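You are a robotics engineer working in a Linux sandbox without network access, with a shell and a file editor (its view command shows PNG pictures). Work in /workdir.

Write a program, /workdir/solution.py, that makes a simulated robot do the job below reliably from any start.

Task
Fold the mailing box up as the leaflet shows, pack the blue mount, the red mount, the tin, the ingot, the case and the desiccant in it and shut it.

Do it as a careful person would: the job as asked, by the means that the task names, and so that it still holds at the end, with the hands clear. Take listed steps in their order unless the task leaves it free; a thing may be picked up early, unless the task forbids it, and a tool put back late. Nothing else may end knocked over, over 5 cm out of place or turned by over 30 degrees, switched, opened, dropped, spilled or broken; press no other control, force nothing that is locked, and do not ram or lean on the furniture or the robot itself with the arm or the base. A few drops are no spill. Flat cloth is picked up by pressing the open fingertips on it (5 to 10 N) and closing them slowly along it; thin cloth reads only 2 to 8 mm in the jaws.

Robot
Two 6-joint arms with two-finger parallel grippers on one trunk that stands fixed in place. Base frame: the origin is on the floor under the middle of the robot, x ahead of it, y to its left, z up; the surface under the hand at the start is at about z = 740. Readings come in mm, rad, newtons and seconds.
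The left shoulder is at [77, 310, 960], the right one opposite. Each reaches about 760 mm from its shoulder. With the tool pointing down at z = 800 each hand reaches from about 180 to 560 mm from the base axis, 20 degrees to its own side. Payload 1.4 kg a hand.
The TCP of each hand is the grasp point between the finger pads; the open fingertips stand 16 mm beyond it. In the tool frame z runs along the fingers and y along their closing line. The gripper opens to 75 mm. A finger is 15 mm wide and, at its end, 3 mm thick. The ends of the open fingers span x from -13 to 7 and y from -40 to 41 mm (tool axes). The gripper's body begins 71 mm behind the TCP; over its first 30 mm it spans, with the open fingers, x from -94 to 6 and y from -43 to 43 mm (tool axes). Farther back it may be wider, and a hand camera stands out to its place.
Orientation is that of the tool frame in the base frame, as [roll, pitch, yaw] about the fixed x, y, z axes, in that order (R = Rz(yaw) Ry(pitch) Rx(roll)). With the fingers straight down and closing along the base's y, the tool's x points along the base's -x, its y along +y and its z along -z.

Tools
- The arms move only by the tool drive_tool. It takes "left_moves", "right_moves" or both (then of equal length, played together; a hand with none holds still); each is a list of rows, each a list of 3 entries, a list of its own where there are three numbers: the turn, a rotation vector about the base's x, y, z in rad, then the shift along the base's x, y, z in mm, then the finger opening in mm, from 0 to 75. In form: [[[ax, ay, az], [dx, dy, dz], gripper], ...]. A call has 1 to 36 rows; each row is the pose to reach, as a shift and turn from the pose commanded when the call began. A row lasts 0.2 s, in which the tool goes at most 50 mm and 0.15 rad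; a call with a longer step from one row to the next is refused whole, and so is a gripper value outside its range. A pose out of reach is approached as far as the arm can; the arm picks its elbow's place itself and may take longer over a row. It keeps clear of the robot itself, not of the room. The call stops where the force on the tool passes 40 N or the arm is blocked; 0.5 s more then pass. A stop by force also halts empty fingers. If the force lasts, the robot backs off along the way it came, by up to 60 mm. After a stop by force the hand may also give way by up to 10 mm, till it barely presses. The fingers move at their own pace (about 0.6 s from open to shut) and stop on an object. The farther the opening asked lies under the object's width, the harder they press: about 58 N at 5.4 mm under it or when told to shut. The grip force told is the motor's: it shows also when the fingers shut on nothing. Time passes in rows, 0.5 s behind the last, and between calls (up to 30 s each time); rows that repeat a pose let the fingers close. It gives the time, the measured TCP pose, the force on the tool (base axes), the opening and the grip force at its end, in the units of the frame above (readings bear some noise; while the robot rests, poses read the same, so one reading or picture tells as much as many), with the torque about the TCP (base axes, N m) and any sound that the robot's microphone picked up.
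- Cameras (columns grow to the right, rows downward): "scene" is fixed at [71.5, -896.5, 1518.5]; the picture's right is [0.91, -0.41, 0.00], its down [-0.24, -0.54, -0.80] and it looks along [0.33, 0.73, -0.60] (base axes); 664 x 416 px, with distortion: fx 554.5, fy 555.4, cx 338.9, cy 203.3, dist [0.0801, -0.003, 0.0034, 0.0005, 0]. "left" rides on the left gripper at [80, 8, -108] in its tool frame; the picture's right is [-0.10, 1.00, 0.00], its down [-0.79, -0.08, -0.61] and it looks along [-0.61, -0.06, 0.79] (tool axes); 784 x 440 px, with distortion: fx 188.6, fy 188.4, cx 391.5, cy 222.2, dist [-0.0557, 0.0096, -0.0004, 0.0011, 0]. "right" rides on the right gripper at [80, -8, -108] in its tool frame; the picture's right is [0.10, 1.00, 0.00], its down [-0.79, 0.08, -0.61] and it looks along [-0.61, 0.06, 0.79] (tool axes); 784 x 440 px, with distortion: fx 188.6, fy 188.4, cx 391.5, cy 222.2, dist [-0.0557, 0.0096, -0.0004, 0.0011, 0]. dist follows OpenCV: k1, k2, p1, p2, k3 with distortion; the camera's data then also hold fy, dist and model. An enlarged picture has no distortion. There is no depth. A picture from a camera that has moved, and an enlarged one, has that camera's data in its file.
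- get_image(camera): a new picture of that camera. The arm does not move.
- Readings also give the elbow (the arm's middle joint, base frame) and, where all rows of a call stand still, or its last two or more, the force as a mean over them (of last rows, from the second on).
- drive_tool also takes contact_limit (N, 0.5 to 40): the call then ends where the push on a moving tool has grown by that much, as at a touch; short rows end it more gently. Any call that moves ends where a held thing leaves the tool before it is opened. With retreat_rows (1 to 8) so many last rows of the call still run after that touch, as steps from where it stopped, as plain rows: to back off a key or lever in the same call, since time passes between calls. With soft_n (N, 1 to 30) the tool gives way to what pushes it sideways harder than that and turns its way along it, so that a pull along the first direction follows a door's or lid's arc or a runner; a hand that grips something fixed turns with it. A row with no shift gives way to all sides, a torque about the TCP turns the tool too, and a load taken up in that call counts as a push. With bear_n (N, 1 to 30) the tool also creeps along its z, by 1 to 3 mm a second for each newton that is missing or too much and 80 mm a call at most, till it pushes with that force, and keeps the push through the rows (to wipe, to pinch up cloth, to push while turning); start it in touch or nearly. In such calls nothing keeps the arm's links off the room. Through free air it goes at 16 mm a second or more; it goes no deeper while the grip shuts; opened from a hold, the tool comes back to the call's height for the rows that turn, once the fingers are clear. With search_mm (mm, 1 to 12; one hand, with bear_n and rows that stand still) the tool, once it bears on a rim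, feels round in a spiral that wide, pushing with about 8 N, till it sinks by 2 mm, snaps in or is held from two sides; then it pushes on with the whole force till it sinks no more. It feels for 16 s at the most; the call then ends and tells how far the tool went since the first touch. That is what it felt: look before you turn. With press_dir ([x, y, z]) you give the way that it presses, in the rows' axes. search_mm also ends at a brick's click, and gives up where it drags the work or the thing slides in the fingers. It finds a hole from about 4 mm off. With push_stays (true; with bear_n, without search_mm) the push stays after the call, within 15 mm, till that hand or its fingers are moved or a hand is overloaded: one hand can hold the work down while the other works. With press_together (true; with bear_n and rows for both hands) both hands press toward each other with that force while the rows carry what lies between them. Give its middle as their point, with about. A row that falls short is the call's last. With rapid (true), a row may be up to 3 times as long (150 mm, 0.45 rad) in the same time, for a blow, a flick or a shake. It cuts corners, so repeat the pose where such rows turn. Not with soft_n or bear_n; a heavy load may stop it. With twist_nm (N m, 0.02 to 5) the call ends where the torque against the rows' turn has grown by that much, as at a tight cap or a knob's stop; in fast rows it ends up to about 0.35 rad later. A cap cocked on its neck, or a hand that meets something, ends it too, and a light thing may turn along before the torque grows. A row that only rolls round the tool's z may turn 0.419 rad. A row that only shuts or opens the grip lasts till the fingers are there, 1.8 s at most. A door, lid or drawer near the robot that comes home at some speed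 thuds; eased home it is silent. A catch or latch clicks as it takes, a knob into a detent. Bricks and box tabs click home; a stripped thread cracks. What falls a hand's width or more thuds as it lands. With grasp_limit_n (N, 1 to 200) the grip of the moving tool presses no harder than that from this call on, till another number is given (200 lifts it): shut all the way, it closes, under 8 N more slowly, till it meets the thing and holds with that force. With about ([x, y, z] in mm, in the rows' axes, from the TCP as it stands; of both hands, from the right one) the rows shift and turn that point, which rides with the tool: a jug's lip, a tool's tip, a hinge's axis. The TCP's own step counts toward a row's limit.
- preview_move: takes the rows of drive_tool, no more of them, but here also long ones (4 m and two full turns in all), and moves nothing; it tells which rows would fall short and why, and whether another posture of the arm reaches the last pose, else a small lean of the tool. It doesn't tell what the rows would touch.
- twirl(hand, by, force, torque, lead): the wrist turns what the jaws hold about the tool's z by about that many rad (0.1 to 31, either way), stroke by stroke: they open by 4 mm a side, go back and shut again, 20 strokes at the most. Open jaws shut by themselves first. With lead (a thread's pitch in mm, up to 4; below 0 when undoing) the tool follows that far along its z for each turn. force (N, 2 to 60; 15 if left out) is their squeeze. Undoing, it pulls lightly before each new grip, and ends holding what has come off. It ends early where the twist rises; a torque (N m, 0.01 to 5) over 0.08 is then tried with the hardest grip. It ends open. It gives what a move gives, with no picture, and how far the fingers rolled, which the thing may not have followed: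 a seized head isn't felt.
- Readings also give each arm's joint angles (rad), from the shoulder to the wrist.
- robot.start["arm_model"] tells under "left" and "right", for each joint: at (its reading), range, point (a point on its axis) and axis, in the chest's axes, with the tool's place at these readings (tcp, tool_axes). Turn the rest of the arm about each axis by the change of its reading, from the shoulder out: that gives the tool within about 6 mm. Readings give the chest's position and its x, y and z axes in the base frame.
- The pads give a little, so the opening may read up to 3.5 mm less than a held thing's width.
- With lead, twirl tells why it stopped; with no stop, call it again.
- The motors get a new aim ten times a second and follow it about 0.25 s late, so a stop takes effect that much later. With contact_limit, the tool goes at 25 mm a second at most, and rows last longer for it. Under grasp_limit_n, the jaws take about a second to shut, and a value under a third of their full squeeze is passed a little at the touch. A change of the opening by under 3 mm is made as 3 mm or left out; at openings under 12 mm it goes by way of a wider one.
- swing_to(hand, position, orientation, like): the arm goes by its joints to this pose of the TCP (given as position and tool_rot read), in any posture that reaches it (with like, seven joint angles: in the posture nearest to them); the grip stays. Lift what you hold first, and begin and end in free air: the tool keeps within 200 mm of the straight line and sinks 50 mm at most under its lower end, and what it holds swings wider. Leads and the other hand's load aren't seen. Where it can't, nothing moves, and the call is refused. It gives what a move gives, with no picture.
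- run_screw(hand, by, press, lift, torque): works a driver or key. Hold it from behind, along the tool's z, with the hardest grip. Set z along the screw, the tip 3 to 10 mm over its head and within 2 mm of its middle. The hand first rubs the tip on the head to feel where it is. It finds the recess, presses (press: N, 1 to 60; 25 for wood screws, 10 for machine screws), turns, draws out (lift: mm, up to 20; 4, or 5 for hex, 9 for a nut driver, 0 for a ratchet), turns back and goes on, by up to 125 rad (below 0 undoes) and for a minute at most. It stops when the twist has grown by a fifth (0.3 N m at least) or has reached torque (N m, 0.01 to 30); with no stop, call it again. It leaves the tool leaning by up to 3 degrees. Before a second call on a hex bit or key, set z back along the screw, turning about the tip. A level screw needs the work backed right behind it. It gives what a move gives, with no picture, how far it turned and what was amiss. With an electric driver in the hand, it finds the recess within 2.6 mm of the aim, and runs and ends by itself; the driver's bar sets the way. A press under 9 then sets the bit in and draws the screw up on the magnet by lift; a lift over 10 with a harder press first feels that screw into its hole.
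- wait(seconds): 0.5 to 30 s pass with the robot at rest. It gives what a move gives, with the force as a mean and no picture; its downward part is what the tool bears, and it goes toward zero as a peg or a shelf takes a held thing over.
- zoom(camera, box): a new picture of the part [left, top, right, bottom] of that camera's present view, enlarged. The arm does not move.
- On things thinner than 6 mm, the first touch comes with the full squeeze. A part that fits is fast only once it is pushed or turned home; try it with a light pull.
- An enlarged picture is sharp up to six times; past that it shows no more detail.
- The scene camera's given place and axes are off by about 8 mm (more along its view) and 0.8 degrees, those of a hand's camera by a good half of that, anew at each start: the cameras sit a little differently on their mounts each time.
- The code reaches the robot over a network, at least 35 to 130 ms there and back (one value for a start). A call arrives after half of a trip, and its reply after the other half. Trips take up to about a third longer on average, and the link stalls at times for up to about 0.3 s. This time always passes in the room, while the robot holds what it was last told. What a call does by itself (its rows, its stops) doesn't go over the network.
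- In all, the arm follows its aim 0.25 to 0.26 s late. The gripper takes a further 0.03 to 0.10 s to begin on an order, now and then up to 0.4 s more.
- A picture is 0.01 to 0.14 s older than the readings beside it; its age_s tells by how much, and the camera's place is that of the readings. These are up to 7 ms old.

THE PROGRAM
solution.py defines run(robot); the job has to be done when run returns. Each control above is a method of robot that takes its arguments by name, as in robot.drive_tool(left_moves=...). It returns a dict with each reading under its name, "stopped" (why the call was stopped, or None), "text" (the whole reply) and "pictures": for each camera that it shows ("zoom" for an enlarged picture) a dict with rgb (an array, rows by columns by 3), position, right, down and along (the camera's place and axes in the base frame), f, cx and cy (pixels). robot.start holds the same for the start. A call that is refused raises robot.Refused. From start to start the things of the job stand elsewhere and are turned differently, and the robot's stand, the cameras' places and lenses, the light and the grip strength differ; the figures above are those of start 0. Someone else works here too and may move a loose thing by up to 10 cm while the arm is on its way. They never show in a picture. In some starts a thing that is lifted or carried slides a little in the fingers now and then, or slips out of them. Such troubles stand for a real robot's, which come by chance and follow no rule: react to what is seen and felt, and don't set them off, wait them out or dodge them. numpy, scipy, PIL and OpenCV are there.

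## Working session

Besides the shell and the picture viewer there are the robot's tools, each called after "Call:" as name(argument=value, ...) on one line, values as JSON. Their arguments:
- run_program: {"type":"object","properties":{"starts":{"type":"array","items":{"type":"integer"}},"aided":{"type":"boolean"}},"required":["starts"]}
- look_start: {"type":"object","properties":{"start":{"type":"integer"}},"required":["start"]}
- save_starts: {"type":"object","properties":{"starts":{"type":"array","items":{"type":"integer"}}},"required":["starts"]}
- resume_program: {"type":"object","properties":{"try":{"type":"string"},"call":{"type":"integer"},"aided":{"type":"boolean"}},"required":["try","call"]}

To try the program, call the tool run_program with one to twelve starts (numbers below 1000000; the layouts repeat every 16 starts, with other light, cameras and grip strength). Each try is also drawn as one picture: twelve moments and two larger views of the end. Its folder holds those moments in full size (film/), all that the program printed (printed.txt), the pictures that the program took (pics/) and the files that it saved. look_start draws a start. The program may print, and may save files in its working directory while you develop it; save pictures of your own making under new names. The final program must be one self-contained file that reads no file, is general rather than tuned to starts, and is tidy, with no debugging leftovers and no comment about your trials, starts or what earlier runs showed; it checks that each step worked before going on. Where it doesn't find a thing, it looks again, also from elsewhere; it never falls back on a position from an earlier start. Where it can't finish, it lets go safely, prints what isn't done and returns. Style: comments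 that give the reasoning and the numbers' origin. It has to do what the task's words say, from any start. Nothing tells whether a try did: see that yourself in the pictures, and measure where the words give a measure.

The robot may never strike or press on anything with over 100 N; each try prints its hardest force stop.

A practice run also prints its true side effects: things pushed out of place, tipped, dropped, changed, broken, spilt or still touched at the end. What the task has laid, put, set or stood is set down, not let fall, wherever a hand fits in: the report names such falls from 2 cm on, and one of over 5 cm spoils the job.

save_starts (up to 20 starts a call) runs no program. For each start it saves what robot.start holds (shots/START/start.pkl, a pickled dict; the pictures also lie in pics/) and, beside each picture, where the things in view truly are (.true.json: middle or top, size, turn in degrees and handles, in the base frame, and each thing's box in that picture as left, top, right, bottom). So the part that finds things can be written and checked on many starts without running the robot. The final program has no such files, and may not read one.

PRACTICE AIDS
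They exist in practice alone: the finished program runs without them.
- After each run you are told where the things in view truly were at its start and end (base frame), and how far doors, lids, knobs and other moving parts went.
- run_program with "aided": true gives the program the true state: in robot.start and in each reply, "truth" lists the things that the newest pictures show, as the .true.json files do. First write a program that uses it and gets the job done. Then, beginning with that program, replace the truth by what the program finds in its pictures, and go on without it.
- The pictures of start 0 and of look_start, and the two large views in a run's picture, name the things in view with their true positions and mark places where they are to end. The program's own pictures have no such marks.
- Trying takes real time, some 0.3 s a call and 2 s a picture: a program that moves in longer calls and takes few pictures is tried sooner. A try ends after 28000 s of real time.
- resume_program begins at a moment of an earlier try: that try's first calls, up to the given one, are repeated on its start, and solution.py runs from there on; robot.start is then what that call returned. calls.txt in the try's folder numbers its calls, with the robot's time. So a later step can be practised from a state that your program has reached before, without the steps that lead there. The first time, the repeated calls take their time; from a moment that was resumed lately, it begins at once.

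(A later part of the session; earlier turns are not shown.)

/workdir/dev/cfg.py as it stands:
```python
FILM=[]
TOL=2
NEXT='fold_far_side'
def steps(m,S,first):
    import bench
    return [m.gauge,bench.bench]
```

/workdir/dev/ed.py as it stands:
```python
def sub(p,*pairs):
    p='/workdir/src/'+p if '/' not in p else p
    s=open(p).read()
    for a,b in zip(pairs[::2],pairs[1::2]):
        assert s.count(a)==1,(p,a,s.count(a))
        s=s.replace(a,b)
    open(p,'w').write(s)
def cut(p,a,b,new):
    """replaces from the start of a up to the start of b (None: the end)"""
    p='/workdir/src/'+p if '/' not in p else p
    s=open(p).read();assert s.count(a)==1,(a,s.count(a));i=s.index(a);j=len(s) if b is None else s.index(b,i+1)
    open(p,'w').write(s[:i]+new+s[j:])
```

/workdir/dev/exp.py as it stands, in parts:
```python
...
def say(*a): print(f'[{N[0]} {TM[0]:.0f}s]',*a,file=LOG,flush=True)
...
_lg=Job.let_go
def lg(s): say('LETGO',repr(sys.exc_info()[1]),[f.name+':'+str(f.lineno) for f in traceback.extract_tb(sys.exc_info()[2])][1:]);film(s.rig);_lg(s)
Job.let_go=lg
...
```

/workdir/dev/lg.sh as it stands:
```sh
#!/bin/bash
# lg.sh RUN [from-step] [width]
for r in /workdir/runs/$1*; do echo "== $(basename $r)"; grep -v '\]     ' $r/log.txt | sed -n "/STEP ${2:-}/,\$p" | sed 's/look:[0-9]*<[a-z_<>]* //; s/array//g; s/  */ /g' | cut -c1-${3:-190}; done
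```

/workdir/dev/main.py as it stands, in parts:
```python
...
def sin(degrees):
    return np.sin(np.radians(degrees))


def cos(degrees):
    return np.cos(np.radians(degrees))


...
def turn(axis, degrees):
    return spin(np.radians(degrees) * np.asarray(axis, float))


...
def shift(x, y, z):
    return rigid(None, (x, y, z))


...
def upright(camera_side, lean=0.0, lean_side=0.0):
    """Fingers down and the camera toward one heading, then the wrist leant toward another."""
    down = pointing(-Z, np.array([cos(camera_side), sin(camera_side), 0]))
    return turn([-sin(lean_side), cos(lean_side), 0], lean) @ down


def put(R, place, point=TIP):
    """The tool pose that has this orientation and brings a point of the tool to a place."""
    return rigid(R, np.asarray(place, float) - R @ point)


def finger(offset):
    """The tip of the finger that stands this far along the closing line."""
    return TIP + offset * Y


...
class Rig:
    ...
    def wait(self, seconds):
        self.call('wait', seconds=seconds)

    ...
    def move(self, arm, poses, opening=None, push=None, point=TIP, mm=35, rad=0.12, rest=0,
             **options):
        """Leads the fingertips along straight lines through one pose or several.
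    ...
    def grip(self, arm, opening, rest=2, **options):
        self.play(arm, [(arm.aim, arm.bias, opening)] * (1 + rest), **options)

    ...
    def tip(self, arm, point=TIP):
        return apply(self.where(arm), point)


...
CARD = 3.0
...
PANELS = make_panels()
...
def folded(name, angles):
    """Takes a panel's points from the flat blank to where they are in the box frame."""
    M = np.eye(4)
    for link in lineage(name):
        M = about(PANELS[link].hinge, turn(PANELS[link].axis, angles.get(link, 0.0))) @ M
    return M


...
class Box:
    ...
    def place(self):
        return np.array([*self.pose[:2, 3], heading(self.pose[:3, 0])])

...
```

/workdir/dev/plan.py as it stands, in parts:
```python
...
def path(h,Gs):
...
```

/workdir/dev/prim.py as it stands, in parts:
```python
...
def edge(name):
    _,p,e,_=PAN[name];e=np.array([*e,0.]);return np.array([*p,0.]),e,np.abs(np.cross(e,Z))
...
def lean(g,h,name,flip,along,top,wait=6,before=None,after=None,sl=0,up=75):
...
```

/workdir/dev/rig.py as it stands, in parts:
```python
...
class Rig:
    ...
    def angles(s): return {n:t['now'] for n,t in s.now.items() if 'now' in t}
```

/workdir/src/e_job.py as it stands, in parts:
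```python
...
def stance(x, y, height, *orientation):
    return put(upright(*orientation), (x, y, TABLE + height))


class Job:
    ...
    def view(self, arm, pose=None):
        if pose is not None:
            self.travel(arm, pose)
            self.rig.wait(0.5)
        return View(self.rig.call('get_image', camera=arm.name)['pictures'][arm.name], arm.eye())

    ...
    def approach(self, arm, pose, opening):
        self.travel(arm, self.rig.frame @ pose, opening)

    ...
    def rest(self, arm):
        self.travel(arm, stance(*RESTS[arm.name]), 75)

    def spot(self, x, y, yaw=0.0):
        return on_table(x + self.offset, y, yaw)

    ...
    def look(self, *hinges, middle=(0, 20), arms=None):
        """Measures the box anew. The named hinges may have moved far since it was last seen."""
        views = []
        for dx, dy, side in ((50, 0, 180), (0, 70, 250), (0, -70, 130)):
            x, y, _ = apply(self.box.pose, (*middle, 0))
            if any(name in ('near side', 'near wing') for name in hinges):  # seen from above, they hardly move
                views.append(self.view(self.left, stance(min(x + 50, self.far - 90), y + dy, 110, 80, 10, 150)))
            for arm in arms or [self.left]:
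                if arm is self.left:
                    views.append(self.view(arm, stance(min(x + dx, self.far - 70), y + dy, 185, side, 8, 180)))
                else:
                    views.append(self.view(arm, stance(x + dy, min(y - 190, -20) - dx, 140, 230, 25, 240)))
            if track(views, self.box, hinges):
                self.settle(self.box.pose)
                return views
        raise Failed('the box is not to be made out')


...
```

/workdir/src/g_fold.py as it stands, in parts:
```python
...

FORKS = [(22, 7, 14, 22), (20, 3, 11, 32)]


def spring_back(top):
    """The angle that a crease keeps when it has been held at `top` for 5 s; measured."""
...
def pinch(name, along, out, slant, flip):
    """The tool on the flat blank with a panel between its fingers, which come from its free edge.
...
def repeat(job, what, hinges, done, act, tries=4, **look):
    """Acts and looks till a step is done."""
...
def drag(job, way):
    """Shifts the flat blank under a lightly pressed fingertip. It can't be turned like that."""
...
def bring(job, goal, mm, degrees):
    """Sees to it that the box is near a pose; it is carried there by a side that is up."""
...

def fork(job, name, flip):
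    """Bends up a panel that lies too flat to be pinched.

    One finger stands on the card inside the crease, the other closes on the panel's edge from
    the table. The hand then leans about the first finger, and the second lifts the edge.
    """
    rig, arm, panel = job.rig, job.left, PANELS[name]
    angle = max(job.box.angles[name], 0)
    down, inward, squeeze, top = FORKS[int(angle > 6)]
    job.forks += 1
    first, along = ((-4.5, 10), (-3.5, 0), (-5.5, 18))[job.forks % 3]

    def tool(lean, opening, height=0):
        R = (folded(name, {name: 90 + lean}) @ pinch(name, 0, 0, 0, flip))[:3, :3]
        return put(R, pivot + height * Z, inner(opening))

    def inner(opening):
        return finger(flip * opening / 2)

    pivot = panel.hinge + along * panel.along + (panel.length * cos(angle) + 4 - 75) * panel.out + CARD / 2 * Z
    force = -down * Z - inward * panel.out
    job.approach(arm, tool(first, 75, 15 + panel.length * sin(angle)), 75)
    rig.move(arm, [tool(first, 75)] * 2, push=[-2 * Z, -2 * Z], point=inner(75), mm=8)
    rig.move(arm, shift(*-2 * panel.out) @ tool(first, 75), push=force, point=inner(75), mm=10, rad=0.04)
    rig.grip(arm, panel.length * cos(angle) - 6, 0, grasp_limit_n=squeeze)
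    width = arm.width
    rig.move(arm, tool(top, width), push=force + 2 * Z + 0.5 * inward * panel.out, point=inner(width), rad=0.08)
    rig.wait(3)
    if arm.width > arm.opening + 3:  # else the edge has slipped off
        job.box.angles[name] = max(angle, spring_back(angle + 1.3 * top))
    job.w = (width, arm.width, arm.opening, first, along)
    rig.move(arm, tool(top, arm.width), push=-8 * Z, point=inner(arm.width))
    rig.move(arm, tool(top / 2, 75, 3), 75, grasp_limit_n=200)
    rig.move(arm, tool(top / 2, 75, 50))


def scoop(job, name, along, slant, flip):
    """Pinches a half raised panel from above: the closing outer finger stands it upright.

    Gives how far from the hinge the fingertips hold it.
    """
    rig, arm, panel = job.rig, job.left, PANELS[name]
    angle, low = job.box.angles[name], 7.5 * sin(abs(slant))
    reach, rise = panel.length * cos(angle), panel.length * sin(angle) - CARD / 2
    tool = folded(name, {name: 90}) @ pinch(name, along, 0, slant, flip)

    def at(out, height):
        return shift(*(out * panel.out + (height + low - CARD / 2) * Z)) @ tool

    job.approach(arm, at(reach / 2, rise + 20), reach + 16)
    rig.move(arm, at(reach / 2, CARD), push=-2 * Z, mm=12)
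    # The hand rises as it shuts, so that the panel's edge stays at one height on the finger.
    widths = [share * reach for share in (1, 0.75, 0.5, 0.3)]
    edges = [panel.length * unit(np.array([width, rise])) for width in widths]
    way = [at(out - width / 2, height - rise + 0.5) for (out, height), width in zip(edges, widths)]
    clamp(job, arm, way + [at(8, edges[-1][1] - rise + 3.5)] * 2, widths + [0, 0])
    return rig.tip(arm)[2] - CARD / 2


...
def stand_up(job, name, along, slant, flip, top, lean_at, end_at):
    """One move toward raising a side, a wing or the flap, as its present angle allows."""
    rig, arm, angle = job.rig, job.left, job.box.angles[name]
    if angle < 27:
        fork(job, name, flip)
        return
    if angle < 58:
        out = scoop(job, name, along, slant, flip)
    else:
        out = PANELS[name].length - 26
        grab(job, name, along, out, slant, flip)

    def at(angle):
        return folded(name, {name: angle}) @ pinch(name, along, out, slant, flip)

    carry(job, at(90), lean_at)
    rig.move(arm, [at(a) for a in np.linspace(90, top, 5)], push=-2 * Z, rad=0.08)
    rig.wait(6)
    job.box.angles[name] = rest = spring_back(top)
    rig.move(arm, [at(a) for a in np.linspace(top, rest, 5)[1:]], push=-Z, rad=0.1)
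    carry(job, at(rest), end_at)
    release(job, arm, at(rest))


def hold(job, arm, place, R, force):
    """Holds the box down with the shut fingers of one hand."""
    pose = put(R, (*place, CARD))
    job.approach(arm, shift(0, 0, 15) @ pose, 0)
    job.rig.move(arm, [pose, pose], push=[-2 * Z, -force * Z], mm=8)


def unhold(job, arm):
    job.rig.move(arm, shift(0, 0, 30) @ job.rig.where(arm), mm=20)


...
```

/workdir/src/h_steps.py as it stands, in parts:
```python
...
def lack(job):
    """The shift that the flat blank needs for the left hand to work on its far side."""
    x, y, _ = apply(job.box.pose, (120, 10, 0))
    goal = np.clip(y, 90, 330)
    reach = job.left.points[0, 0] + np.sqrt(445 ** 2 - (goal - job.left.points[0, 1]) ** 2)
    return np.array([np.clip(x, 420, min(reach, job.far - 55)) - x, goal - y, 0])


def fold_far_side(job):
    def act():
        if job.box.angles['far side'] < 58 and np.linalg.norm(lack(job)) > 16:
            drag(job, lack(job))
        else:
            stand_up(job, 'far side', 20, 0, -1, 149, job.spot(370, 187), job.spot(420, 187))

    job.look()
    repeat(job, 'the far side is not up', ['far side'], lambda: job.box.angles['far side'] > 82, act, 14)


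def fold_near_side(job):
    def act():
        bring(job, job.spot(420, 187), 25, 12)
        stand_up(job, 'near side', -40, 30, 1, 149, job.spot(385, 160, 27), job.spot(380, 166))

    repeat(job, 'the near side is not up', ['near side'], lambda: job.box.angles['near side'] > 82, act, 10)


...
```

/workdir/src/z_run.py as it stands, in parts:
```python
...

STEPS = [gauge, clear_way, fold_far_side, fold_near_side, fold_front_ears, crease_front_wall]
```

Call:
run_program(starts=[4,9,21], aided=true)

```text
start 4: the program ran to its end; ended at 682 s after 373 calls; force stops 0; side effects: none; picture: runs/068_start4/film.png
truly, at the start (base frame, mm): mailing box middle [419.0, 184.0, 741.0], turned -2.0 degrees; blue mount middle [461.0, -146.0, 749.0], turned 166.0 degrees; mailing box inside top [419.0, 186.0, 743.0], turned -2.0 degrees; red mount middle [288.0, -197.0, 749.0], turned -21.0 degrees; tin middle [325.0, -74.0, 750.0], turned -45.0 degrees; ingot middle [354.0, -286.0, 748.0], turned 109.0 degrees; case middle [405.0, -58.0, 749.0], turned 0.0 degrees; desiccant middle [558.0, -107.0, 751.0], turned -88.0 degrees; mailing box left front ear middle [295.0, 76.0, 741.0], turned to -0.0 degrees (shut 90.0, open 0.0); mailing box front wall middle [415.0, 74.0, 741.0], turned to -0.0 degrees (shut 90.0, open 0.0); mailing box left side middle [299.0, 189.0, 741.0], turned to 0.0 degrees (shut 90.0, open 0.0); mailing box wall top middle [415.0, 46.0, 741.0], turned to -0.0 degrees (shut 90.0, open 0.0); mailing box inner wall middle [414.0, 20.0, 741.0], turned to 0.0 degrees (shut 90.0, open 0.0); mailing box left back ear middle [303.0, 299.0, 741.0], turned to 0.0 degrees (shut 90.0, open 0.0); mailing box right front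 ear middle [536.0, 68.0, 741.0], turned to -0.0 degrees (shut 90.0, open 0.0); mailing box back wall middle [423.0, 295.0, 741.0], turned to -0.0 degrees (shut 90.0, open 0.0)
truly, at the end (base frame, mm): mailing box middle [451.0, 200.0, 741.0], turned 9.0 degrees; blue mount middle [461.0, -146.0, 749.0], turned 166.0 degrees; mailing box inside top [451.0, 201.0, 743.0], turned 9.0 degrees; red mount middle [288.0, -197.0, 749.0], turned -21.0 degrees; tin middle [325.0, -74.0, 750.0], turned -45.0 degrees; ingot middle [354.0, -286.0, 748.0], turned 109.0 degrees; case middle [405.0, -58.0, 749.0], turned 0.0 degrees; desiccant middle [558.0, -107.0, 751.0], turned -88.0 degrees; mailing box right side middle [567.0, 217.0, 755.0], turned to 33.4 degrees (shut 90.0, open 0.0); mailing box back wall middle [435.0, 309.0, 741.0], turned to -0.0 degrees (shut 90.0, open 0.0); mailing box right back ear middle [550.0, 326.0, 755.0], turned to 0.1 degrees (shut 90.0, open 0.0); mailing box front wall middle [468.0, 90.0, 742.0], turned to 0.3 degrees (shut 90.0, open 0.0); mailing box right front ear middle [583.0, 106.0, 755.0], turned to -0.0 degrees (shut 90.0, open 0.0); mailing box left side middle [336.0, 182.0, 754.0], turned to 31.3 degrees (shut 90.0, open 0.0); mailing box wall top middle [472.0, 63.0, 742.0], turned to -0.0 degrees (shut 90.0, open 0.0); mailing box left back ear middle [320.0, 291.0, 754.0], turned to 0.2 degrees (shut 90.0, open 0.0)
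truly, parts that move: mailing box left front ear turns from 90 (shut) to 0 (open) degrees: -0 at the start, -0 to 0.2 on the way, 0.1 at the end; mailing box front wall turns from 90 (shut) to 0 (open) degrees: -0 at the start, -0 to 0.4 on the way, 0.3 at the end; mailing box left side turns from 90 (shut) to 0 (open) degrees: 0 at the start, 0 to 60.6 on the way, 31.3 at the end; mailing box wall top turns from 90 (shut) to 0 (open) degrees: -0 at the start, -0 to -0 on the way, -0 at the end; mailing box inner wall turns from 90 (shut) to 0 (open) degrees: 0 at the start, 0 to 0 on the way, -0 at the end; mailing box left back ear turns from 90 (shut) to 0 (open) degrees: 0 at the start, 0 to 0.3 on the way, 0.2 at the end; mailing box right front ear turns from 90 (shut) to 0 (open) degrees: -0 at the start, -0 to 0.1 on the way, -0 at the end; mailing box back wall turns from 90 (shut) to 0 (open) degrees: -0 at the start, -0.4 to 0.1 on the way, -0 at the end

start 9: the program ran to its end; ended at 516 s after 294 calls; force stops 2, the hardest at 40 N; side effects: none; picture: runs/068_start9/film.png
truly, at the start (base frame, mm): mailing box middle [374.0, 107.0, 741.0], turned 7.0 degrees; blue mount middle [214.0, -107.0, 749.0], turned -132.0 degrees; mailing box inside top [374.0, 108.0, 743.0], turned 7.0 degrees; red mount middle [280.0, -233.0, 749.0], turned -51.0 degrees; tin middle [244.0, -393.0, 750.0], turned -86.0 degrees; ingot middle [357.0, -252.0, 748.0], turned -137.0 degrees; case middle [380.0, -375.0, 749.0], turned 18.0 degrees; desiccant middle [428.0, -287.0, 751.0], turned 56.0 degrees; mailing box left front ear middle [269.0, -20.0, 741.0], turned to -0.0 degrees (shut 90.0, open 0.0); mailing box inner wall middle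 [395.0, -57.0, 741.0], turned to 0.0 degrees (shut 90.0, open 0.0); mailing box wall top middle [391.0, -30.0, 741.0], turned to -0.0 degrees (shut 90.0, open 0.0); mailing box front wall middle [388.0, -3.0, 741.0], turned to -0.0 degrees (shut 90.0, open 0.0); mailing box left side middle [255.0, 92.0, 741.0], turned to 0.0 degrees (shut 90.0, open 0.0); mailing box right front ear middle [508.0, 10.0, 741.0], turned to -0.0 degrees (shut 90.0, open 0.0); mailing box left back ear middle [241.0, 201.0, 741.0], turned to 0.0 degrees (shut 90.0, open 0.0); mailing box back wall middle [360.0, 217.0, 741.0], turned to -0.0 degrees (shut 90.0, open 0.0)
truly, at the end (base frame, mm): mailing box middle [426.0, 196.0, 741.0], turned 27.0 degrees; blue mount middle [214.0, -107.0, 749.0], turned -132.0 degrees; mailing box inside top [425.0, 197.0, 743.0], turned 27.0 degrees; red mount middle [280.0, -233.0, 749.0], turned -51.0 degrees; tin middle [244.0, -393.0, 750.0], turned -86.0 degrees; ingot middle [357.0, -252.0, 748.0], turned -137.0 degrees; case middle [380.0, -375.0, 749.0], turned 18.0 degrees; desiccant middle [428.0, -287.0, 751.0], turned 56.0 degrees; mailing box left side middle [321.0, 142.0, 753.0], turned to 27.6 degrees (shut 90.0, open 0.0); mailing box right side middle [531.0, 250.0, 752.0], turned to 25.1 degrees (shut 90.0, open 0.0); mailing box back wall middle [376.0, 294.0, 742.0], turned to 0.1 degrees (shut 90.0, open 0.0); mailing box front wall middle [477.0, 97.0, 742.0], turned to 0.3 degrees (shut 90.0, open 0.0); mailing box left back ear middle [271.0, 240.0, 753.0], turned to 0.3 degrees (shut 90.0, open 0.0); mailing box right back ear middle [481.0, 348.0, 752.0], turned to 0.2 degrees (shut 90.0, open 0.0); mailing box wall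 top middle [489.0, 73.0, 742.0], turned to 0.0 degrees (shut 90.0, open 0.0); mailing box left front ear middle [373.0, 42.0, 753.0], turned to 0.3 degrees (shut 90.0, open 0.0)
truly, parts that move: mailing box left front ear turns from 90 (shut) to 0 (open) degrees: -0 at the start, -0 to 0.3 on the way, 0.3 at the end; mailing box inner wall turns from 90 (shut) to 0 (open) degrees: 0 at the start, 0 to 0 on the way, 0 at the end; mailing box wall top turns from 90 (shut) to 0 (open) degrees: -0 at the start, -0 to -0 on the way, 0 at the end; mailing box front wall turns from 90 (shut) to 0 (open) degrees: -0 at the start, -0 to 0.4 on the way, 0.3 at the end; mailing box left side turns from 90 (shut) to 0 (open) degrees: 0 at the start, 0 to 56 on the way, 27.6 at the end; mailing box right front ear turns from 90 (shut) to 0 (open) degrees: -0 at the start, -0 to 0.2 on the way, 0.1 at the end; mailing box left back ear turns from 90 (shut) to 0 (open) degrees: 0 at the start, 0 to 0.3 on the way, 0.3 at the end; mailing box back wall turns from 90 (shut) to 0 (open) degrees: -0 at the start, -0.3 to 0.2 on the way, 0.1 at the end

start 21: the program ran to its end; ended at 465 s after 269 calls; force stops 0; side effects: none; picture: runs/068_start21/film.png
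truly, at the start (base frame, mm): mailing box middle [380.0, 240.0, 741.0], turned 16.0 degrees; blue mount middle [249.0, -110.0, 749.0], turned -25.0 degrees; mailing box inside top [380.0, 241.0, 743.0], turned 16.0 degrees; red mount middle [432.0, -36.0, 749.0], turned -152.0 degrees; tin middle [564.0, -172.0, 750.0], turned -179.0 degrees; ingot middle [459.0, -114.0, 748.0], turned -18.0 degrees; case middle [341.0, -162.0, 749.0], turned 111.0 degrees; desiccant middle [568.0, 26.0, 751.0], turned 45.0 degrees; mailing box left front ear middle [296.0, 98.0, 741.0], turned to -0.0 degrees (shut 90.0, open 0.0); mailing box front wall middle [411.0, 133.0, 741.0], turned to -0.0 degrees (shut 90.0, open 0.0); mailing box wall top middle [419.0, 107.0, 741.0], turned to -0.0 degrees (shut 90.0, open 0.0); mailing box left side middle [264.0, 206.0, 741.0], turned to 0.0 degrees (shut 90.0, open 0.0); mailing box inner wall middle [426.0, 81.0, 741.0], turned to 0.0 degrees (shut 90.0, open 0.0); mailing box left back ear middle [234.0, 312.0, 741.0], turned to 0.0 degrees (shut 90.0, open 0.0); mailing box right front ear middle [527.0, 165.0, 741.0], turned to -0.0 degrees (shut 90.0, open 0.0); mailing box back wall middle [349.0, 346.0, 741.0], turned to -0.0 degrees (shut 90.0, open 0.0)
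truly, at the end (base frame, mm): mailing box middle [418.0, 201.0, 741.0], turned 29.0 degrees; blue mount middle [249.0, -110.0, 749.0], turned -25.0 degrees; mailing box inside top [418.0, 202.0, 743.0], turned 29.0 degrees; red mount middle [432.0, -36.0, 749.0], turned -152.0 degrees; tin middle [564.0, -172.0, 750.0], turned -179.0 degrees; ingot middle [459.0, -114.0, 748.0], turned -18.0 degrees; case middle [341.0, -162.0, 749.0], turned 111.0 degrees; desiccant middle [568.0, 26.0, 751.0], turned 45.0 degrees; mailing box right side middle [522.0, 258.0, 752.0], turned to 26.9 degrees (shut 90.0, open 0.0); mailing box front wall middle [472.0, 104.0, 742.0], turned to 0.2 degrees (shut 90.0, open 0.0); mailing box back wall middle [365.0, 298.0, 741.0], turned to -0.0 degrees (shut 90.0, open 0.0); mailing box left side middle [315.0, 143.0, 753.0], turned to 27.6 degrees (shut 90.0, open 0.0); mailing box right front ear middle [576.0, 159.0, 752.0], turned to -0.0 degrees (shut 90.0, open 0.0); mailing box wall top middle [485.0, 80.0, 742.0], turned to 0.0 degrees (shut 90.0, open 0.0); mailing box right back ear middle [468.0, 354.0, 752.0], turned to 0.2 degrees (shut 90.0, open 0.0); mailing box inner wall middle [498.0, 56.0, 742.0], turned to 0.0 degrees (shut 90.0, open 0.0)
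truly, parts that move: mailing box left front ear turns from 90 (shut) to 0 (open) degrees: -0 at the start, -0 to 0.1 on the way, 0.1 at the end; mailing box front wall turns from 90 (shut) to 0 (open) degrees: -0 at the start, -0 to 0.2 on the way, 0.2 at the end; mailing box wall top turns from 90 (shut) to 0 (open) degrees: -0 at the start, -0 to -0 on the way, 0 at the end; mailing box left side turns from 90 (shut) to 0 (open) degrees: 0 at the start, 0 to 51 on the way, 27.6 at the end; mailing box inner wall turns from 90 (shut) to 0 (open) degrees: 0 at the start, 0 to 0 on the way, 0 at the end; mailing box left back ear turns from 90 (shut) to 0 (open) degrees: 0 at the start, 0 to 0.3 on the way, 0.3 at the end; mailing box right front ear turns from 90 (shut) to 0 (open) degrees: -0 at the start, -0 to -0 on the way, -0 at the end; mailing box back wall turns from 90 (shut) to 0 (open) degrees: -0 at the start, -0.2 to 0.2 on the way, -0 at the end
```

```bash
cd /workdir && dev/lg.sh 068 bench 200 | sed 's/np.float64//; s/look:[0-9]* //'
```

```text
== 068_start21
[75 103s] STEP bench cpu 6
[83 112s] LOOK True [368.2 199.7 13.6] moved [18.3 19.8 -2.6] err [ 9.2 -5.3 0.6] ev [213. 213.] {} 0.0s
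[93 135s] FORK far wing (62.2, 33.3, (34.19999999999999), -3.5, 0) 0
[96 140s] LOOK True [365.1 199.6 14.5] moved [-3.1 -0.1 0.9] err [ 8.1 -5.4 -0.5] ev [233. 233.] {'far wing': (12, 14.9)} 0.1s
[106 162s] FORK far wing (54.6, 36.1, (33.3265182371081), -5.5, 18) 12
[109 166s] LOOK True [351.3 194.5 17.7] moved [-13.8 -5.1 3.3] err [ 8.3 -5.5 -0.3] ev [214. 214.] {'far wing': (18, 25.2)} 0.1s
[119 189s] FORK far wing (56.6, 33.0, (32.21076287244611), -4.5, 10) 18
[122 193s] LOOK True [339.7 186.8 21.6] moved [-11.6 -7.6 3.9] err [ 9.7 -5.2 -0.4] ev [219.2 220. ] {'far wing': (9, 37.0)} 0.1s
[132 215s] FORK far wing (55.2, 35.0, (33.736681625177035), -3.5, 0) 9
[135 220s] LOOK True [338.1 187.4 22.6] moved [-1.5 0.6 1. ] err [ 9.1 -4.6 -0.4] ev [223.6 228. ] {'far wing': (-4, 55.4)} 0.1s
[145 239s] FORK far wing (35.0, 32.8, (34.19999999999999), -5.5, 18) -4
[148 244s] LOOK True [332.7 185.9 24.7] moved [-5.4 -1.6 2.1] err [ 9.7 -5.1 -0.3] ev [216.1 221. ] {'far wing': (-6, 55.4)} 0.2s
[156 253s] LOOK True [356.9 186.2 25.8] moved [-13. -0.9 1.2] err [ 8.9 -4.8 -0.2] ev [177.4 195. ] {} 0.0s
[166 275s] FORK far side (61.6, 58.5, (42.5), -4.5, 10) 10
[169 279s] LOOK True [354.2 182.9 25.5] moved [-2.6 -3.3 -0.3] err [ 9.2 -6.1 0.5] ev [168.7 183. ] {'far side': (13, 14.0)} 0.1s
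[179 300s] FORK far side (66.6, 43.4, (41.18421180255681), -3.5, 0) 13
[182 304s] LOOK True [334.8 176.2 23.6] moved [-19.5 -6.7 -1.9] err [ 8.8 -5.8 0.6] ev [157.8 173. ] {'far side': (27, 27.5)} 0.1s
[191 316s] LOOK True [407.2 183.7 27.8] moved [-31.3 -5. 4.1] err [ 9.2 -5.3 -0.2] ev [155. 168.] {} 0.0s
[192 320s] LETGO Failed("the left hand stopped: stopped in row 18 (left hand): the arm was blocked (arm near the robot's body); the commanded pose is now the measured one") ['g:53', 'fork:1342', 'appr
[201 334s] LOOK True [407.1 184.5 27.2] moved [-0.1 0.9 -0.5] err [ 9.1 -4.5 -0.8] ev [420.2 441. ] {'near wing': (-2, 0.2), 'far side': (31, 27.2), 'far wing': (-4, 55.1)} 0.3s
[202 338s] LETGO Failed('the left hand stopped: out of reach') ['g:53', 'fork:1342', 'approach:857', 'travel:852', 'swing:347', 'play:280']
[210 352s] LOOK True [406.3 185.2 27.4] moved [-0.8 0.7 0.2] err [ 8.3 -3.8 -0.6] ev [414.8 437. ] {'near wing': (-2, 0.2), 'far side': (32, 27.2), 'far wing': (-4, 55.1)} 0.3s
[211 356s] LETGO Failed('the left hand stopped: out of reach') ['g:53', 'fork:1342', 'approach:857', 'travel:852', 'swing:347', 'play:280']
[219 370s] LOOK True [406.5 184.6 27.3] moved [ 0.1 -0.7 -0.1] err [ 8.5 -4.4 -0.7] ev [413.3 435. ] {'near wing': (-2, 0.2), 'far side': (32, 27.2), 'far wing': (-4, 55.1)} 0.3s
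[220 374s] LETGO Failed('the left hand stopped: out of reach') ['g:53', 'fork:1342', 'approach:857', 'travel:852', 'swing:347', 'play:280']
[228 387s] LOOK True [406.7 184.7 27.3] moved [ 0.3 0.1 -0. ] err [ 8.7 -4.3 -0.7] ev [411.4 433. ] {'near wing': (-2, 0.2), 'far side': (32, 27.2), 'far wing': (-4, 55.1)} 0.3s
[229 391s] LETGO Failed('the left hand stopped: out of reach') ['g:53', 'fork:1342', 'approach:857', 'travel:852', 'swing:347', 'play:280']
[237 405s] LOOK True [406.6 184.6 27.3] moved [-0.1 -0. 0. ] err [ 8.6 -4.4 -0.7] ev [408.7 431. ] {'near wing': (-2, 0.2), 'far side': (32, 27.2), 'far wing': (-4, 55.1)} 0.3s
[247 426s] FORK near side (68.6, 65.0, (42.5), -3.5, 0) 10
[253 435s] LOOK True [410.3 185.9 27.6] moved [3.7 1.2 0.3] err [10.3 -5.1 -0.4] ev [343.2 362. ] {'near side': (14, 14.7), 'far side': (32, 27.1)} 0.3s
[263 457s] FORK near side (64.7, 43.4, (41.03229643294948), -5.5, 18) 14
[269 465s] LOOK True [428.5 195.7 28.7] moved [18.2 9.8 1.1] err [10.5 -5.3 -0.3] ev [330. 346.] {'near side': (29, 27.6), 'far side': (32, 26.9)} 0.3s
[269 465s] STEP fold_far_side cpu 11
[269 465s] DONE
== 068_start4
[75 108s] STEP bench cpu 5
[83 119s] LOOK True [377.9 181.6 -5. ] moved [32.2 -7.3 -2.7] err [-1.1 -8.4 -0. ] ev [234. 235.] {} 0.0s
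[91 128s] LOOK True [363.9 184.4 -5.7] moved [12.3 -3.4 -0.7] err [-2.1 -7.6 -0.7] ev [214. 214.] {} 0.0s
[101 153s] FORK far wing (63.7, 35.0, (34.19999999999999), -3.5, 0) 0
[104 157s] LOOK True [363.1 184.8 -5.1] moved [-0.8 0.4 0.6] err [-2.9 -8.2 -0.1] ev [205. 205.] {'far wing': (8, 8.4)} 0.1s
[114 180s] FORK far wing (51.7, 32.2, (33.850146290687135), -5.5, 18) 8
[117 184s] LOOK True [351.9 184.1 -2. ] moved [-11.2 -0.6 3.1] err [-3.1 -7.9 -0. ] ev [192. 192.] {'far wing': (8, 9.5)} 0.1s
[127 207s] FORK far wing (60.5, 32.6, (33.83465040573852), -4.5, 10) 8
[130 211s] LOOK True [342.5 182.6 0.8] moved [-9.4 -1.6 2.8] err [-2.5 -8.4 -0.2] ev [196. 196.] {'far wing': (16, 19.6)} 0.1s
[140 234s] FORK far wing (63.4, 35.1, (32.63491314862286), -3.5, 0) 16
[143 238s] LOOK True [330. 176.9 4.8] moved [-12.5 -5.7 4. ] err [ -1. -10.1 -0.2] ev [197. 197.] {'far wing': (25, 31.1)} 0.1s
[153 261s] FORK far wing (52.1, 31.1, (30.472411112534445), -5.5, 18) 25
[156 266s] LOOK True [316.5 171.8 8.7] moved [-13.5 -5.1 3.9] err [ -1.5 -10.2 -0.3] ev [199.4 200. ] {'far wing': (10, 37.6)} 0.1s
[164 278s] LOOK True [349.6 182. 10.2] moved [-22.7 -7.3 1.5] err [-0.4 -9. 0.2] ev [192.2 197. ] {} 0.0s
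[174 301s] FORK far side (57.1, 42.8, (42.5), -4.5, 10) 0
[177 305s] LOOK True [341.4 178.9 9.3] moved [-8.2 -3.1 -0.9] err [ -0.6 -10.1 -0.7] ev [179. 183.] {'far side': (8, 9.3)} 0.1s
[187 328s] FORK far side (63.4, 40.6, (42.02981652067853), -3.5, 0) 8
[190 332s] LOOK True [321.7 175.7 6.9] moved [-19.7 -3.2 -2.4] err [ -2.3 -10.3 -0.1] ev [174. 178.] {'far side': (14, 15.9)} 0.1s
[199 343s] LOOK True [352. 183.1 8.8] moved [-19.5 -5.6 1.9] err [-2. -9.9 -0.2] ev [174.1 178. ] {} 0.0s
[209 366s] FORK far side (51.0, 42.5, (40.98005181062376), -5.5, 18) 14
[212 370s] LOOK True [332.3 178.1 8. ] moved [-19.7 -5. -0.8] err [-0.7 -9.9 -0. ] ev [176.9 181. ] {'far side': (23, 26.5)} 0.1s
[221 381s] LOOK True [354.3 183.7 9.2] moved [-15.6 -4.6 1.3] err [-1.7 -9.3 0.2] ev [178.6 182. ] {} 0.0s
[231 404s] FORK far side (55.8, 39.1, (38.28744734154225), -4.5, 10) 24
[234 408s] LOOK True [333.1 177.9 7.9] moved [-21.1 -5.8 -1.3] err [ -0.9 -10.1 -0.1] ev [176.5 180. ] {'far side': (37, 34.4)} 0.1s
[243 420s] LOOK True [396.1 182.7 11.6] moved [-42.7 -5.7 3.7] err [-2.9 -9.3 -0.4] ev [161.4 163. ] {'far wing': (21, 37.3)} 0.2s
[252 432s] LOOK True [415.9 183.1 12.7] moved [-13.5 -4.5 1.1] err [-1.1 -9.9 -0.3] ev [181. 181.] {} 0.0s
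[262 454s] FORK near wing (68.2, 32.8, (34.19999995506103), -3.5, 0) 0
[268 467s] LOOK True [413.9 184.3 12.5] moved [-1.9 1.2 -0.2] err [-2.1 -9.7 -0.5] ev [420.7 491. ] {'near wing': (-1, 1.5)} 0.3s
[278 491s] FORK near wing (64.7, 33.4, (34.19999999999999), -5.5, 18) -1
[284 505s] LOOK True [415.3 185.6 12.3] moved [ 1.4 1.3 -0.2] err [-1.7 -9.4 -0.7] ev [397. 398.] {'near wing': (11, 14.4), 'far side': (39, 34.0), 'far wing': (43, 37.3)} 0.3s
[294 529s] FORK near wing (67.1, 36.3, (33.41516375838175), -4.5, 10) 11
[300 543s] LOOK True [426.4 182.9 9.2] moved [11.1 -2.7 -3.1] err [ -0.6 -10.1 -0.8] ev [394.1 491. ] {'near wing': (22, 25.8), 'far side': (40, 33.9), 'far wing': (45, 37.2)} 0.3s
[310 566s] FORK near wing (66.2, 34.2, (31.36944215577453), -3.5, 0) 22
[316 579s] LOOK True [437.4 179.9 5.7] moved [11. -3. -3.5] err [ -1.6 -10.1 -0.3] ev [389.8 483. ] {'near wing': (29, 36.1), 'far side': (40, 33.7), 'far wing': (45, 37.1)} 0.3s
[326 602s] FORK near side (61.8, 43.7, (42.5), -5.5, 18) 0
[332 610s] LOOK True [440.6 180.1 5.9] moved [3.2 0.3 0.3] err [ -1.4 -10.9 -0.1] ev [346.4 348. ] {'near side': (12, 11.8), 'far side': (39, 33.6)} 0.3s
[342 632s] FORK near side (66.2, 43.8, (41.442846925962996), -4.5, 10) 12
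[348 640s] LOOK True [458.1 183.1 7.1] moved [17.4 2.9 1.2] err [-0.9 -9.9 -0.9] ev [334.5 335. ] {'near side': (23, 22.4), 'far side': (39, 33.5)} 0.3s
[357 652s] LOOK True [435.3 184.6 6.6] moved [15.2 -3. -0.6] err [ -0.7 -10.4 -0.4] ev [197. 197.] {'far side': (39, 33.5)} 0.0s
[367 674s] FORK near side (68.2, 41.1, (38.85955763552367), -3.5, 0) 22
[373 682s] LOOK True [450.6 189.4 8.1] moved [15.4 4.8 1.6] err [ -0.4 -10.6 -0.9] ev [335.3 336. ] {'near side': (31, 31.3), 'far side': (38, 33.4)} 0.3s
[373 682s] STEP fold_far_side cpu 12
[373 682s] DONE
== 068_start9
[75 107s] STEP bench cpu 6
[83 118s] LOOK True [363.8 168. 7.9] moved [ 13.7 -30.6 -0.3] err [11.8 3. 0.9] ev [216. 216.] {} 0.0s
[93 142s] FORK far wing (66.7, 35.9, (34.19999999999999), -3.5, 0) 0
[96 147s] LOOK True [365.7 168.6 7.7] moved [ 1.8 0.6 -0.2] err [12.7 2.6 0.7] ev [221. 221.] {'far wing': (3, 4.5)} 0.1s
[106 170s] FORK far wing (51.3, 33.1, (34.15102899183806), -5.5, 18) 3
[109 174s] LOOK True [358.3 166.8 10.5] moved [-7.4 -1.8 2.8] err [13.3 2.8 0.5] ev [211. 211.] {'far wing': (10, 12.8)} 0.2s
[119 197s] FORK far wing (55.7, 35.2, (33.54213870344653), -4.5, 10) 10
[122 202s] LOOK True [346.7 161.7 14. ] moved [-11.6 -5.1 3.6] err [12.7 1.7 1. ] ev [208. 208.] {'far wing': (19, 23.4)} 0.1s
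[132 224s] FORK far wing (63.5, 33.8, (32.08088047558179), -3.5, 0) 19
[135 229s] LOOK True [336.9 154.2 18.3] moved [-9.8 -7.6 4.2] err [12.9 1.2 1.3] ev [216. 216.] {'far wing': (12, 35.6)} 0.1s
[145 251s] FORK far wing (39.3, 33.4, (33.389737216051294), -5.5, 18) 12
[148 257s] LOOK True [330.3 152.9 20.6] moved [-6.7 -1.2 2.3] err [13.3 1.9 0.6] ev [225. 229.] {'far wing': (2, 48.9)} 0.1s
[156 267s] LOOK True [357.3 177.8 22.8] moved [-12.9 -14.3 2.2] err [13.3 2.8 0.8] ev [183. 196.] {} 0.0s
[166 289s] FORK far side (64.4, 60.5, (42.5), -4.5, 10) 10
[169 293s] LOOK True [351.8 173.8 22.1] moved [-5.5 -4.1 -0.7] err [12.8 1.8 1.1] ev [171.6 182. ] {'far side': (14, 14.8)} 0.1s
[179 315s] FORK far side (66.5, 43.7, (41.03916404124956), -3.5, 0) 14
[182 319s] LOOK True [334.1 166.4 20.2] moved [-17.7 -7.3 -1.9] err [13.1 0.4 1.2] ev [164.4 177. ] {'far side': (28, 25.5)} 0.1s
[191 331s] LOOK True [401. 181. 24.6] moved [-37.7 -9.1 4.4] err [13. 3. 0.6] ev [157.8 171. ] {'far side': (28, 25.3)} 0.0s
[200 342s] LOOK True [418.6 182.9 25. ] moved [-10. -5. 0.4] err [13.6 1.9 1. ] ev [165.9 180. ] {'far side': (30, 25.3)} 0.0s
[201 346s] LETGO Failed("the left hand stopped: stopped in row 17 (left hand): the arm was blocked (arm near the robot's body); the commanded pose is now the measured one") ['g:53', 'fork:1342', 'appr
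[210 361s] LOOK True [417.8 184.5 24.9] moved [-0.7 1.6 -0.1] err [12.8 3.5 0.9] ev [424.2 442. ] {'near wing': (-1, 0.7), 'far side': (29, 25.3), 'far wing': (2, 48.6)} 0.3s
[211 365s] LETGO Failed('the left hand stopped: out of reach') ['g:53', 'fork:1342', 'approach:857', 'travel:852', 'swing:347', 'play:280']
[219 380s] LOOK True [417.1 184.4 24.9] moved [-0.7 -0.1 -0. ] err [12.1 3.4 0.9] ev [422.3 441. ] {'near wing': (-1, 0.7), 'far wing': (2, 48.6)} 0.3s
[220 384s] LETGO Failed('the left hand stopped: out of reach') ['g:53', 'fork:1342', 'approach:857', 'travel:852', 'swing:347', 'play:280']
[228 398s] LOOK True [417.9 184.3 24.8] moved [ 0.8 -0.1 -0.1] err [12.9 3.3 0.8] ev [424.1 443. ] {'near wing': (-1, 0.7), 'far side': (28, 25.3), 'far wing': (2, 48.6)} 0.3s
[229 402s] LETGO Failed('the left hand stopped: out of reach') ['g:53', 'fork:1342', 'approach:857', 'travel:852', 'swing:347', 'play:280']
[237 416s] LOOK True [417.4 184.1 24.9] moved [-0.5 -0.2 0.1] err [12.4 3.1 0.9] ev [422.5 441. ] {'near wing': (-1, 0.7), 'far side': (28, 25.3), 'far wing': (2, 48.6)} 0.3s
[238 421s] LETGO Failed('the left hand stopped: out of reach') ['g:53', 'fork:1342', 'approach:857', 'travel:852', 'swing:347', 'play:280']
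[246 435s] LOOK True [417.2 184.1 24.9] moved [-0.2 -0. -0. ] err [12.2 3.1 0.9] ev [421.3 440. ] {'near wing': (-1, 0.7), 'far wing': (2, 48.6)} 0.3s
[251 444s] LETGO Failed('the left hand stopped: stopped in row 1 (left hand): the force on the tool passed its limit at 40 N (the readings are from after the stop); the commanded pose is now the measu
[262 458s] LOOK True [427.7 188.7 26.1] moved [10.5 4.6 1.2] err [13.7 1.7 0.1] ev [355.4 368. ] {'near side': (0, 0.5), 'far side': (29, 25.3)} 0.3s
[272 479s] FORK near side (64.2, 60.7, (42.49897127731078), -5.5, 18) 11
[278 488s] LOOK True [431.3 193.5 26.9] moved [3.6 4.8 0.7] err [13.3 2.5 0.9] ev [354.4 370. ] {'near side': (16, 15.2), 'far side': (29, 25.3)} 0.3s
[288 507s] FORK near side (67.4, 47.4, (40.72294748758245), -4.5, 10) 29
[294 516s] LOOK True [438.8 198.7 27.7] moved [7.5 5.2 0.9] err [12.8 2.7 0.7] ev [400.8 407. ] {'near side': (30, 27.6), 'far side': (29, 25.1)} 0.3s
[294 516s] STEP fold_far_side cpu 12
[294 516s] DONE
```

```bash
cd /workdir && python3 - <<'E'
import sys;sys.path.insert(0,'dev')
from ed import *
cut('src/g_fold.py','def fork(','def scoop(','''def fork(job, name, flip):
    """Bends up a panel that lies too flat to be pinched.

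    One finger stands on the card inside the crease, the other closes on the panel's edge from
    the table. The hand then leans about the first finger, and the second lifts the edge. A flat
    panel's edge is held by 3 mm of the fingertip only, which takes more force and bears less lean.
    """
    rig, arm, panel = job.rig, job.left, PANELS[name]
    angle = max(job.box.angles[name], 0)
    down, inward, squeeze, top = (21, 7, 14, 22) if angle < 7 else (17, 2, 11, 40)
    job.forks += 1
    first, along = ((-4.5, 10), (-3.5, 0), (-5.5, 18))[job.forks % 3]
    pivot = panel.hinge + along * panel.along + (panel.length * cos(angle) + 4 - 75) * panel.out + CARD / 2 * Z

    def inner(opening):
        return finger(flip * opening / 2)

    def tool(lean, opening, height=0):
        R = (folded(name, {name: 90 + lean}) @ pinch(name, 0, 0, 0, flip))[:3, :3]
        return put(R, pivot + height * Z, inner(opening))

    force = -down * Z - inward * panel.out
    job.approach(arm, tool(first, 75, 15 + panel.length * sin(angle)), 75)
    rig.move(arm, [tool(first, 75)] * 2, push=[-2 * Z, -2 * Z], point=inner(75), mm=8)
    rig.move(arm, shift(*-2 * panel.out) @ tool(first, 75), push=force, point=inner(75), mm=10, rad=0.04)
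    rig.grip(arm, panel.length * cos(angle) - 6, 0, grasp_limit_n=squeeze)
    width = arm.width
    pivot += max(65 - width, 0) / 2 * panel.out
    rig.move(arm, tool(top, width), push=force + 2 * Z + inward / 2 * panel.out, point=inner(width), rad=0.08)
    rig.wait(3)
    job.box.angles[name] = angle + 12
    job.w = (width, arm.width, first, along)
    width = arm.width
    pivot = rig.tip(arm, inner(width)) * (1, 1, 0) + CARD * Z
    rig.move(arm, tool(top, width, 4), [width + 6], point=inner(width), mm=25, grasp_limit_n=200)
    rig.move(arm, [tool(top / 2, width, 15), tool(top / 2, width, 60)], 75)


''')
sub('src/g_fold.py','''FORKS = [(22, 7, 14, 22), (20, 3, 11, 32)]


''','','if angle < 27:','if angle < 29:')
sub('src/e_job.py','''            if any(name in ('near side', 'near wing') for name in hinges):  # seen from above, they hardly move
                views.append(self.view(self.left, stance(min(x + 50, self.far - 90), y + dy, 110, 80, 10, 150)))
''','''            if hinges and not arms:  # in one view, two angles of a panel can look alike
                views.append(self.view(self.left, stance(min(x + 120, self.far - 75, 500), y + dy, 110, 80, 12, 160)))
''')
sub('src/h_steps.py',"drag(job, lack(job))","drag(job, 1.3 * lack(job))","['far side'] > 82","['far side'] > 76","['near side'] > 82","['near side'] > 76")
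open('src/h_steps.py','a').write('''

def astride(v, z, lean, opening, which=1):
    """The right hand with its fingers in line with v, and the leading (1) or trailing one at a place."""
    return put(turn(Y, -8) @ upright(180, lean, -90), (0, v, z), finger(which * opening / 2))


def roll_front_wall(job):
    """One finger lifts the wall, bends its end over the ears and leads that down inside.

    The other finger comes down outside the wall, so that closing them lays the two plies together.
    """
    rig, arm, lead = job.rig, job.right, finger(18)

    def follow(way, mm):  # v, z, lean, opening, and the push along v and z
        rig.move(arm, [astride(*row[:4]) for row in way], [row[3] for row in way],
                 [np.array([0, *row[4:]]) for row in way], lead, mm=mm, rad=0.05, rest=2)

    job.approach(arm, astride(-210, 22, 30, 4), 4)
    follow([(-160, 26, 30, 4, 1, 0), (-135, 50, 25, 20, 2, 0), (-105, 68, 15, 36, 3, 0), (-92, 73, 8, 36, 3, 0)], 10)
    for angle, reach in ((15, 26), (30, 27), (50, 28), (70, 30), (90, 33)):  # round the wall's top
        c, s = cos(angle), sin(angle)
        follow([(-86.6 + reach * s - 4 * c, 49.6 + reach * c + 1.5 * s, 5, 36, 7 * c, -7 * s)], 6)
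    for v, z, opening, *push in ((-55, 50, 38, -2.5, -7), (-54, 45, 38, -2, -11), (-55, 38, 35, -1, -14),
                                 (-58, 28, 31, 0, -14), (-62, 18, 27, 0, -10)):
        follow([(v, z, 0, opening, *push)], 6)
        if rig.tip(arm, lead)[2] < 15:
            break
    rig.move(arm, astride(-83, 6, 0, 0), [8], -6 * Z, mm=3, rest=3)
    rig.grip(arm, 25)
    rig.move(arm, astride(-83, 80, 0, 0))


def press_wall_top(job):
    """Presses the inner wall's tabs into the floor's slots."""
    rig, arm, top = job.rig, job.right, put(upright(270, 8, -130), (0, -82, 52))
    job.approach(arm, shift(0, 0, 10) @ top, 50)
    rig.move(arm, [top] * 3, push=[-3 * Z, -10 * Z, -20 * Z], mm=8, rest=2)
    rig.move(arm, [top, shift(0, 0, 35) @ top], push=[-2 * Z, None])


def fold_front_wall(job):
    def act():
        bring(job, job.spot(400, 135), 20, 6)
        hold(job, job.left, (0, 50), upright(175, 33, 90), 18)
        roll_front_wall(job)
        unhold(job, job.left)
        job.rest(job.left)
        job.box.angles.update({'front wall': 90, 'wall top': 82, 'inner wall': 98})
        press_wall_top(job)
        job.rest(job.right)

    job.rig.heard = ''
    repeat(job, 'the front wall has not clicked home', ['front wall'],
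           lambda: 'click' in job.rig.heard and job.box.angles['front wall'] > 80, act, 1)
''')
sub('src/z_run.py','crease_front_wall]','crease_front_wall,\n         fold_front_wall]')
open('dev/cfg.py','w').write('''FILM=['roll_front','follow','press_wall']
TOL=2
NEXT='fold_back_ears'
def steps(m,S,first): return S[first:]
''')
sub('dev/exp.py',"say('LETGO',repr(sys.exc_info()[1]),","say('LETGO',str(sys.exc_info()[1])[:110],")
sub('dev/lg.sh',"s/look:[0-9]*<[a-z_<>]* //;","s/look:[0-9]*[a-z_<>]* //; s/np.float64//g; s/ 0\\.[0-9]s$//;")
E
python3 dev/build.py
```

```text
(no output)
```

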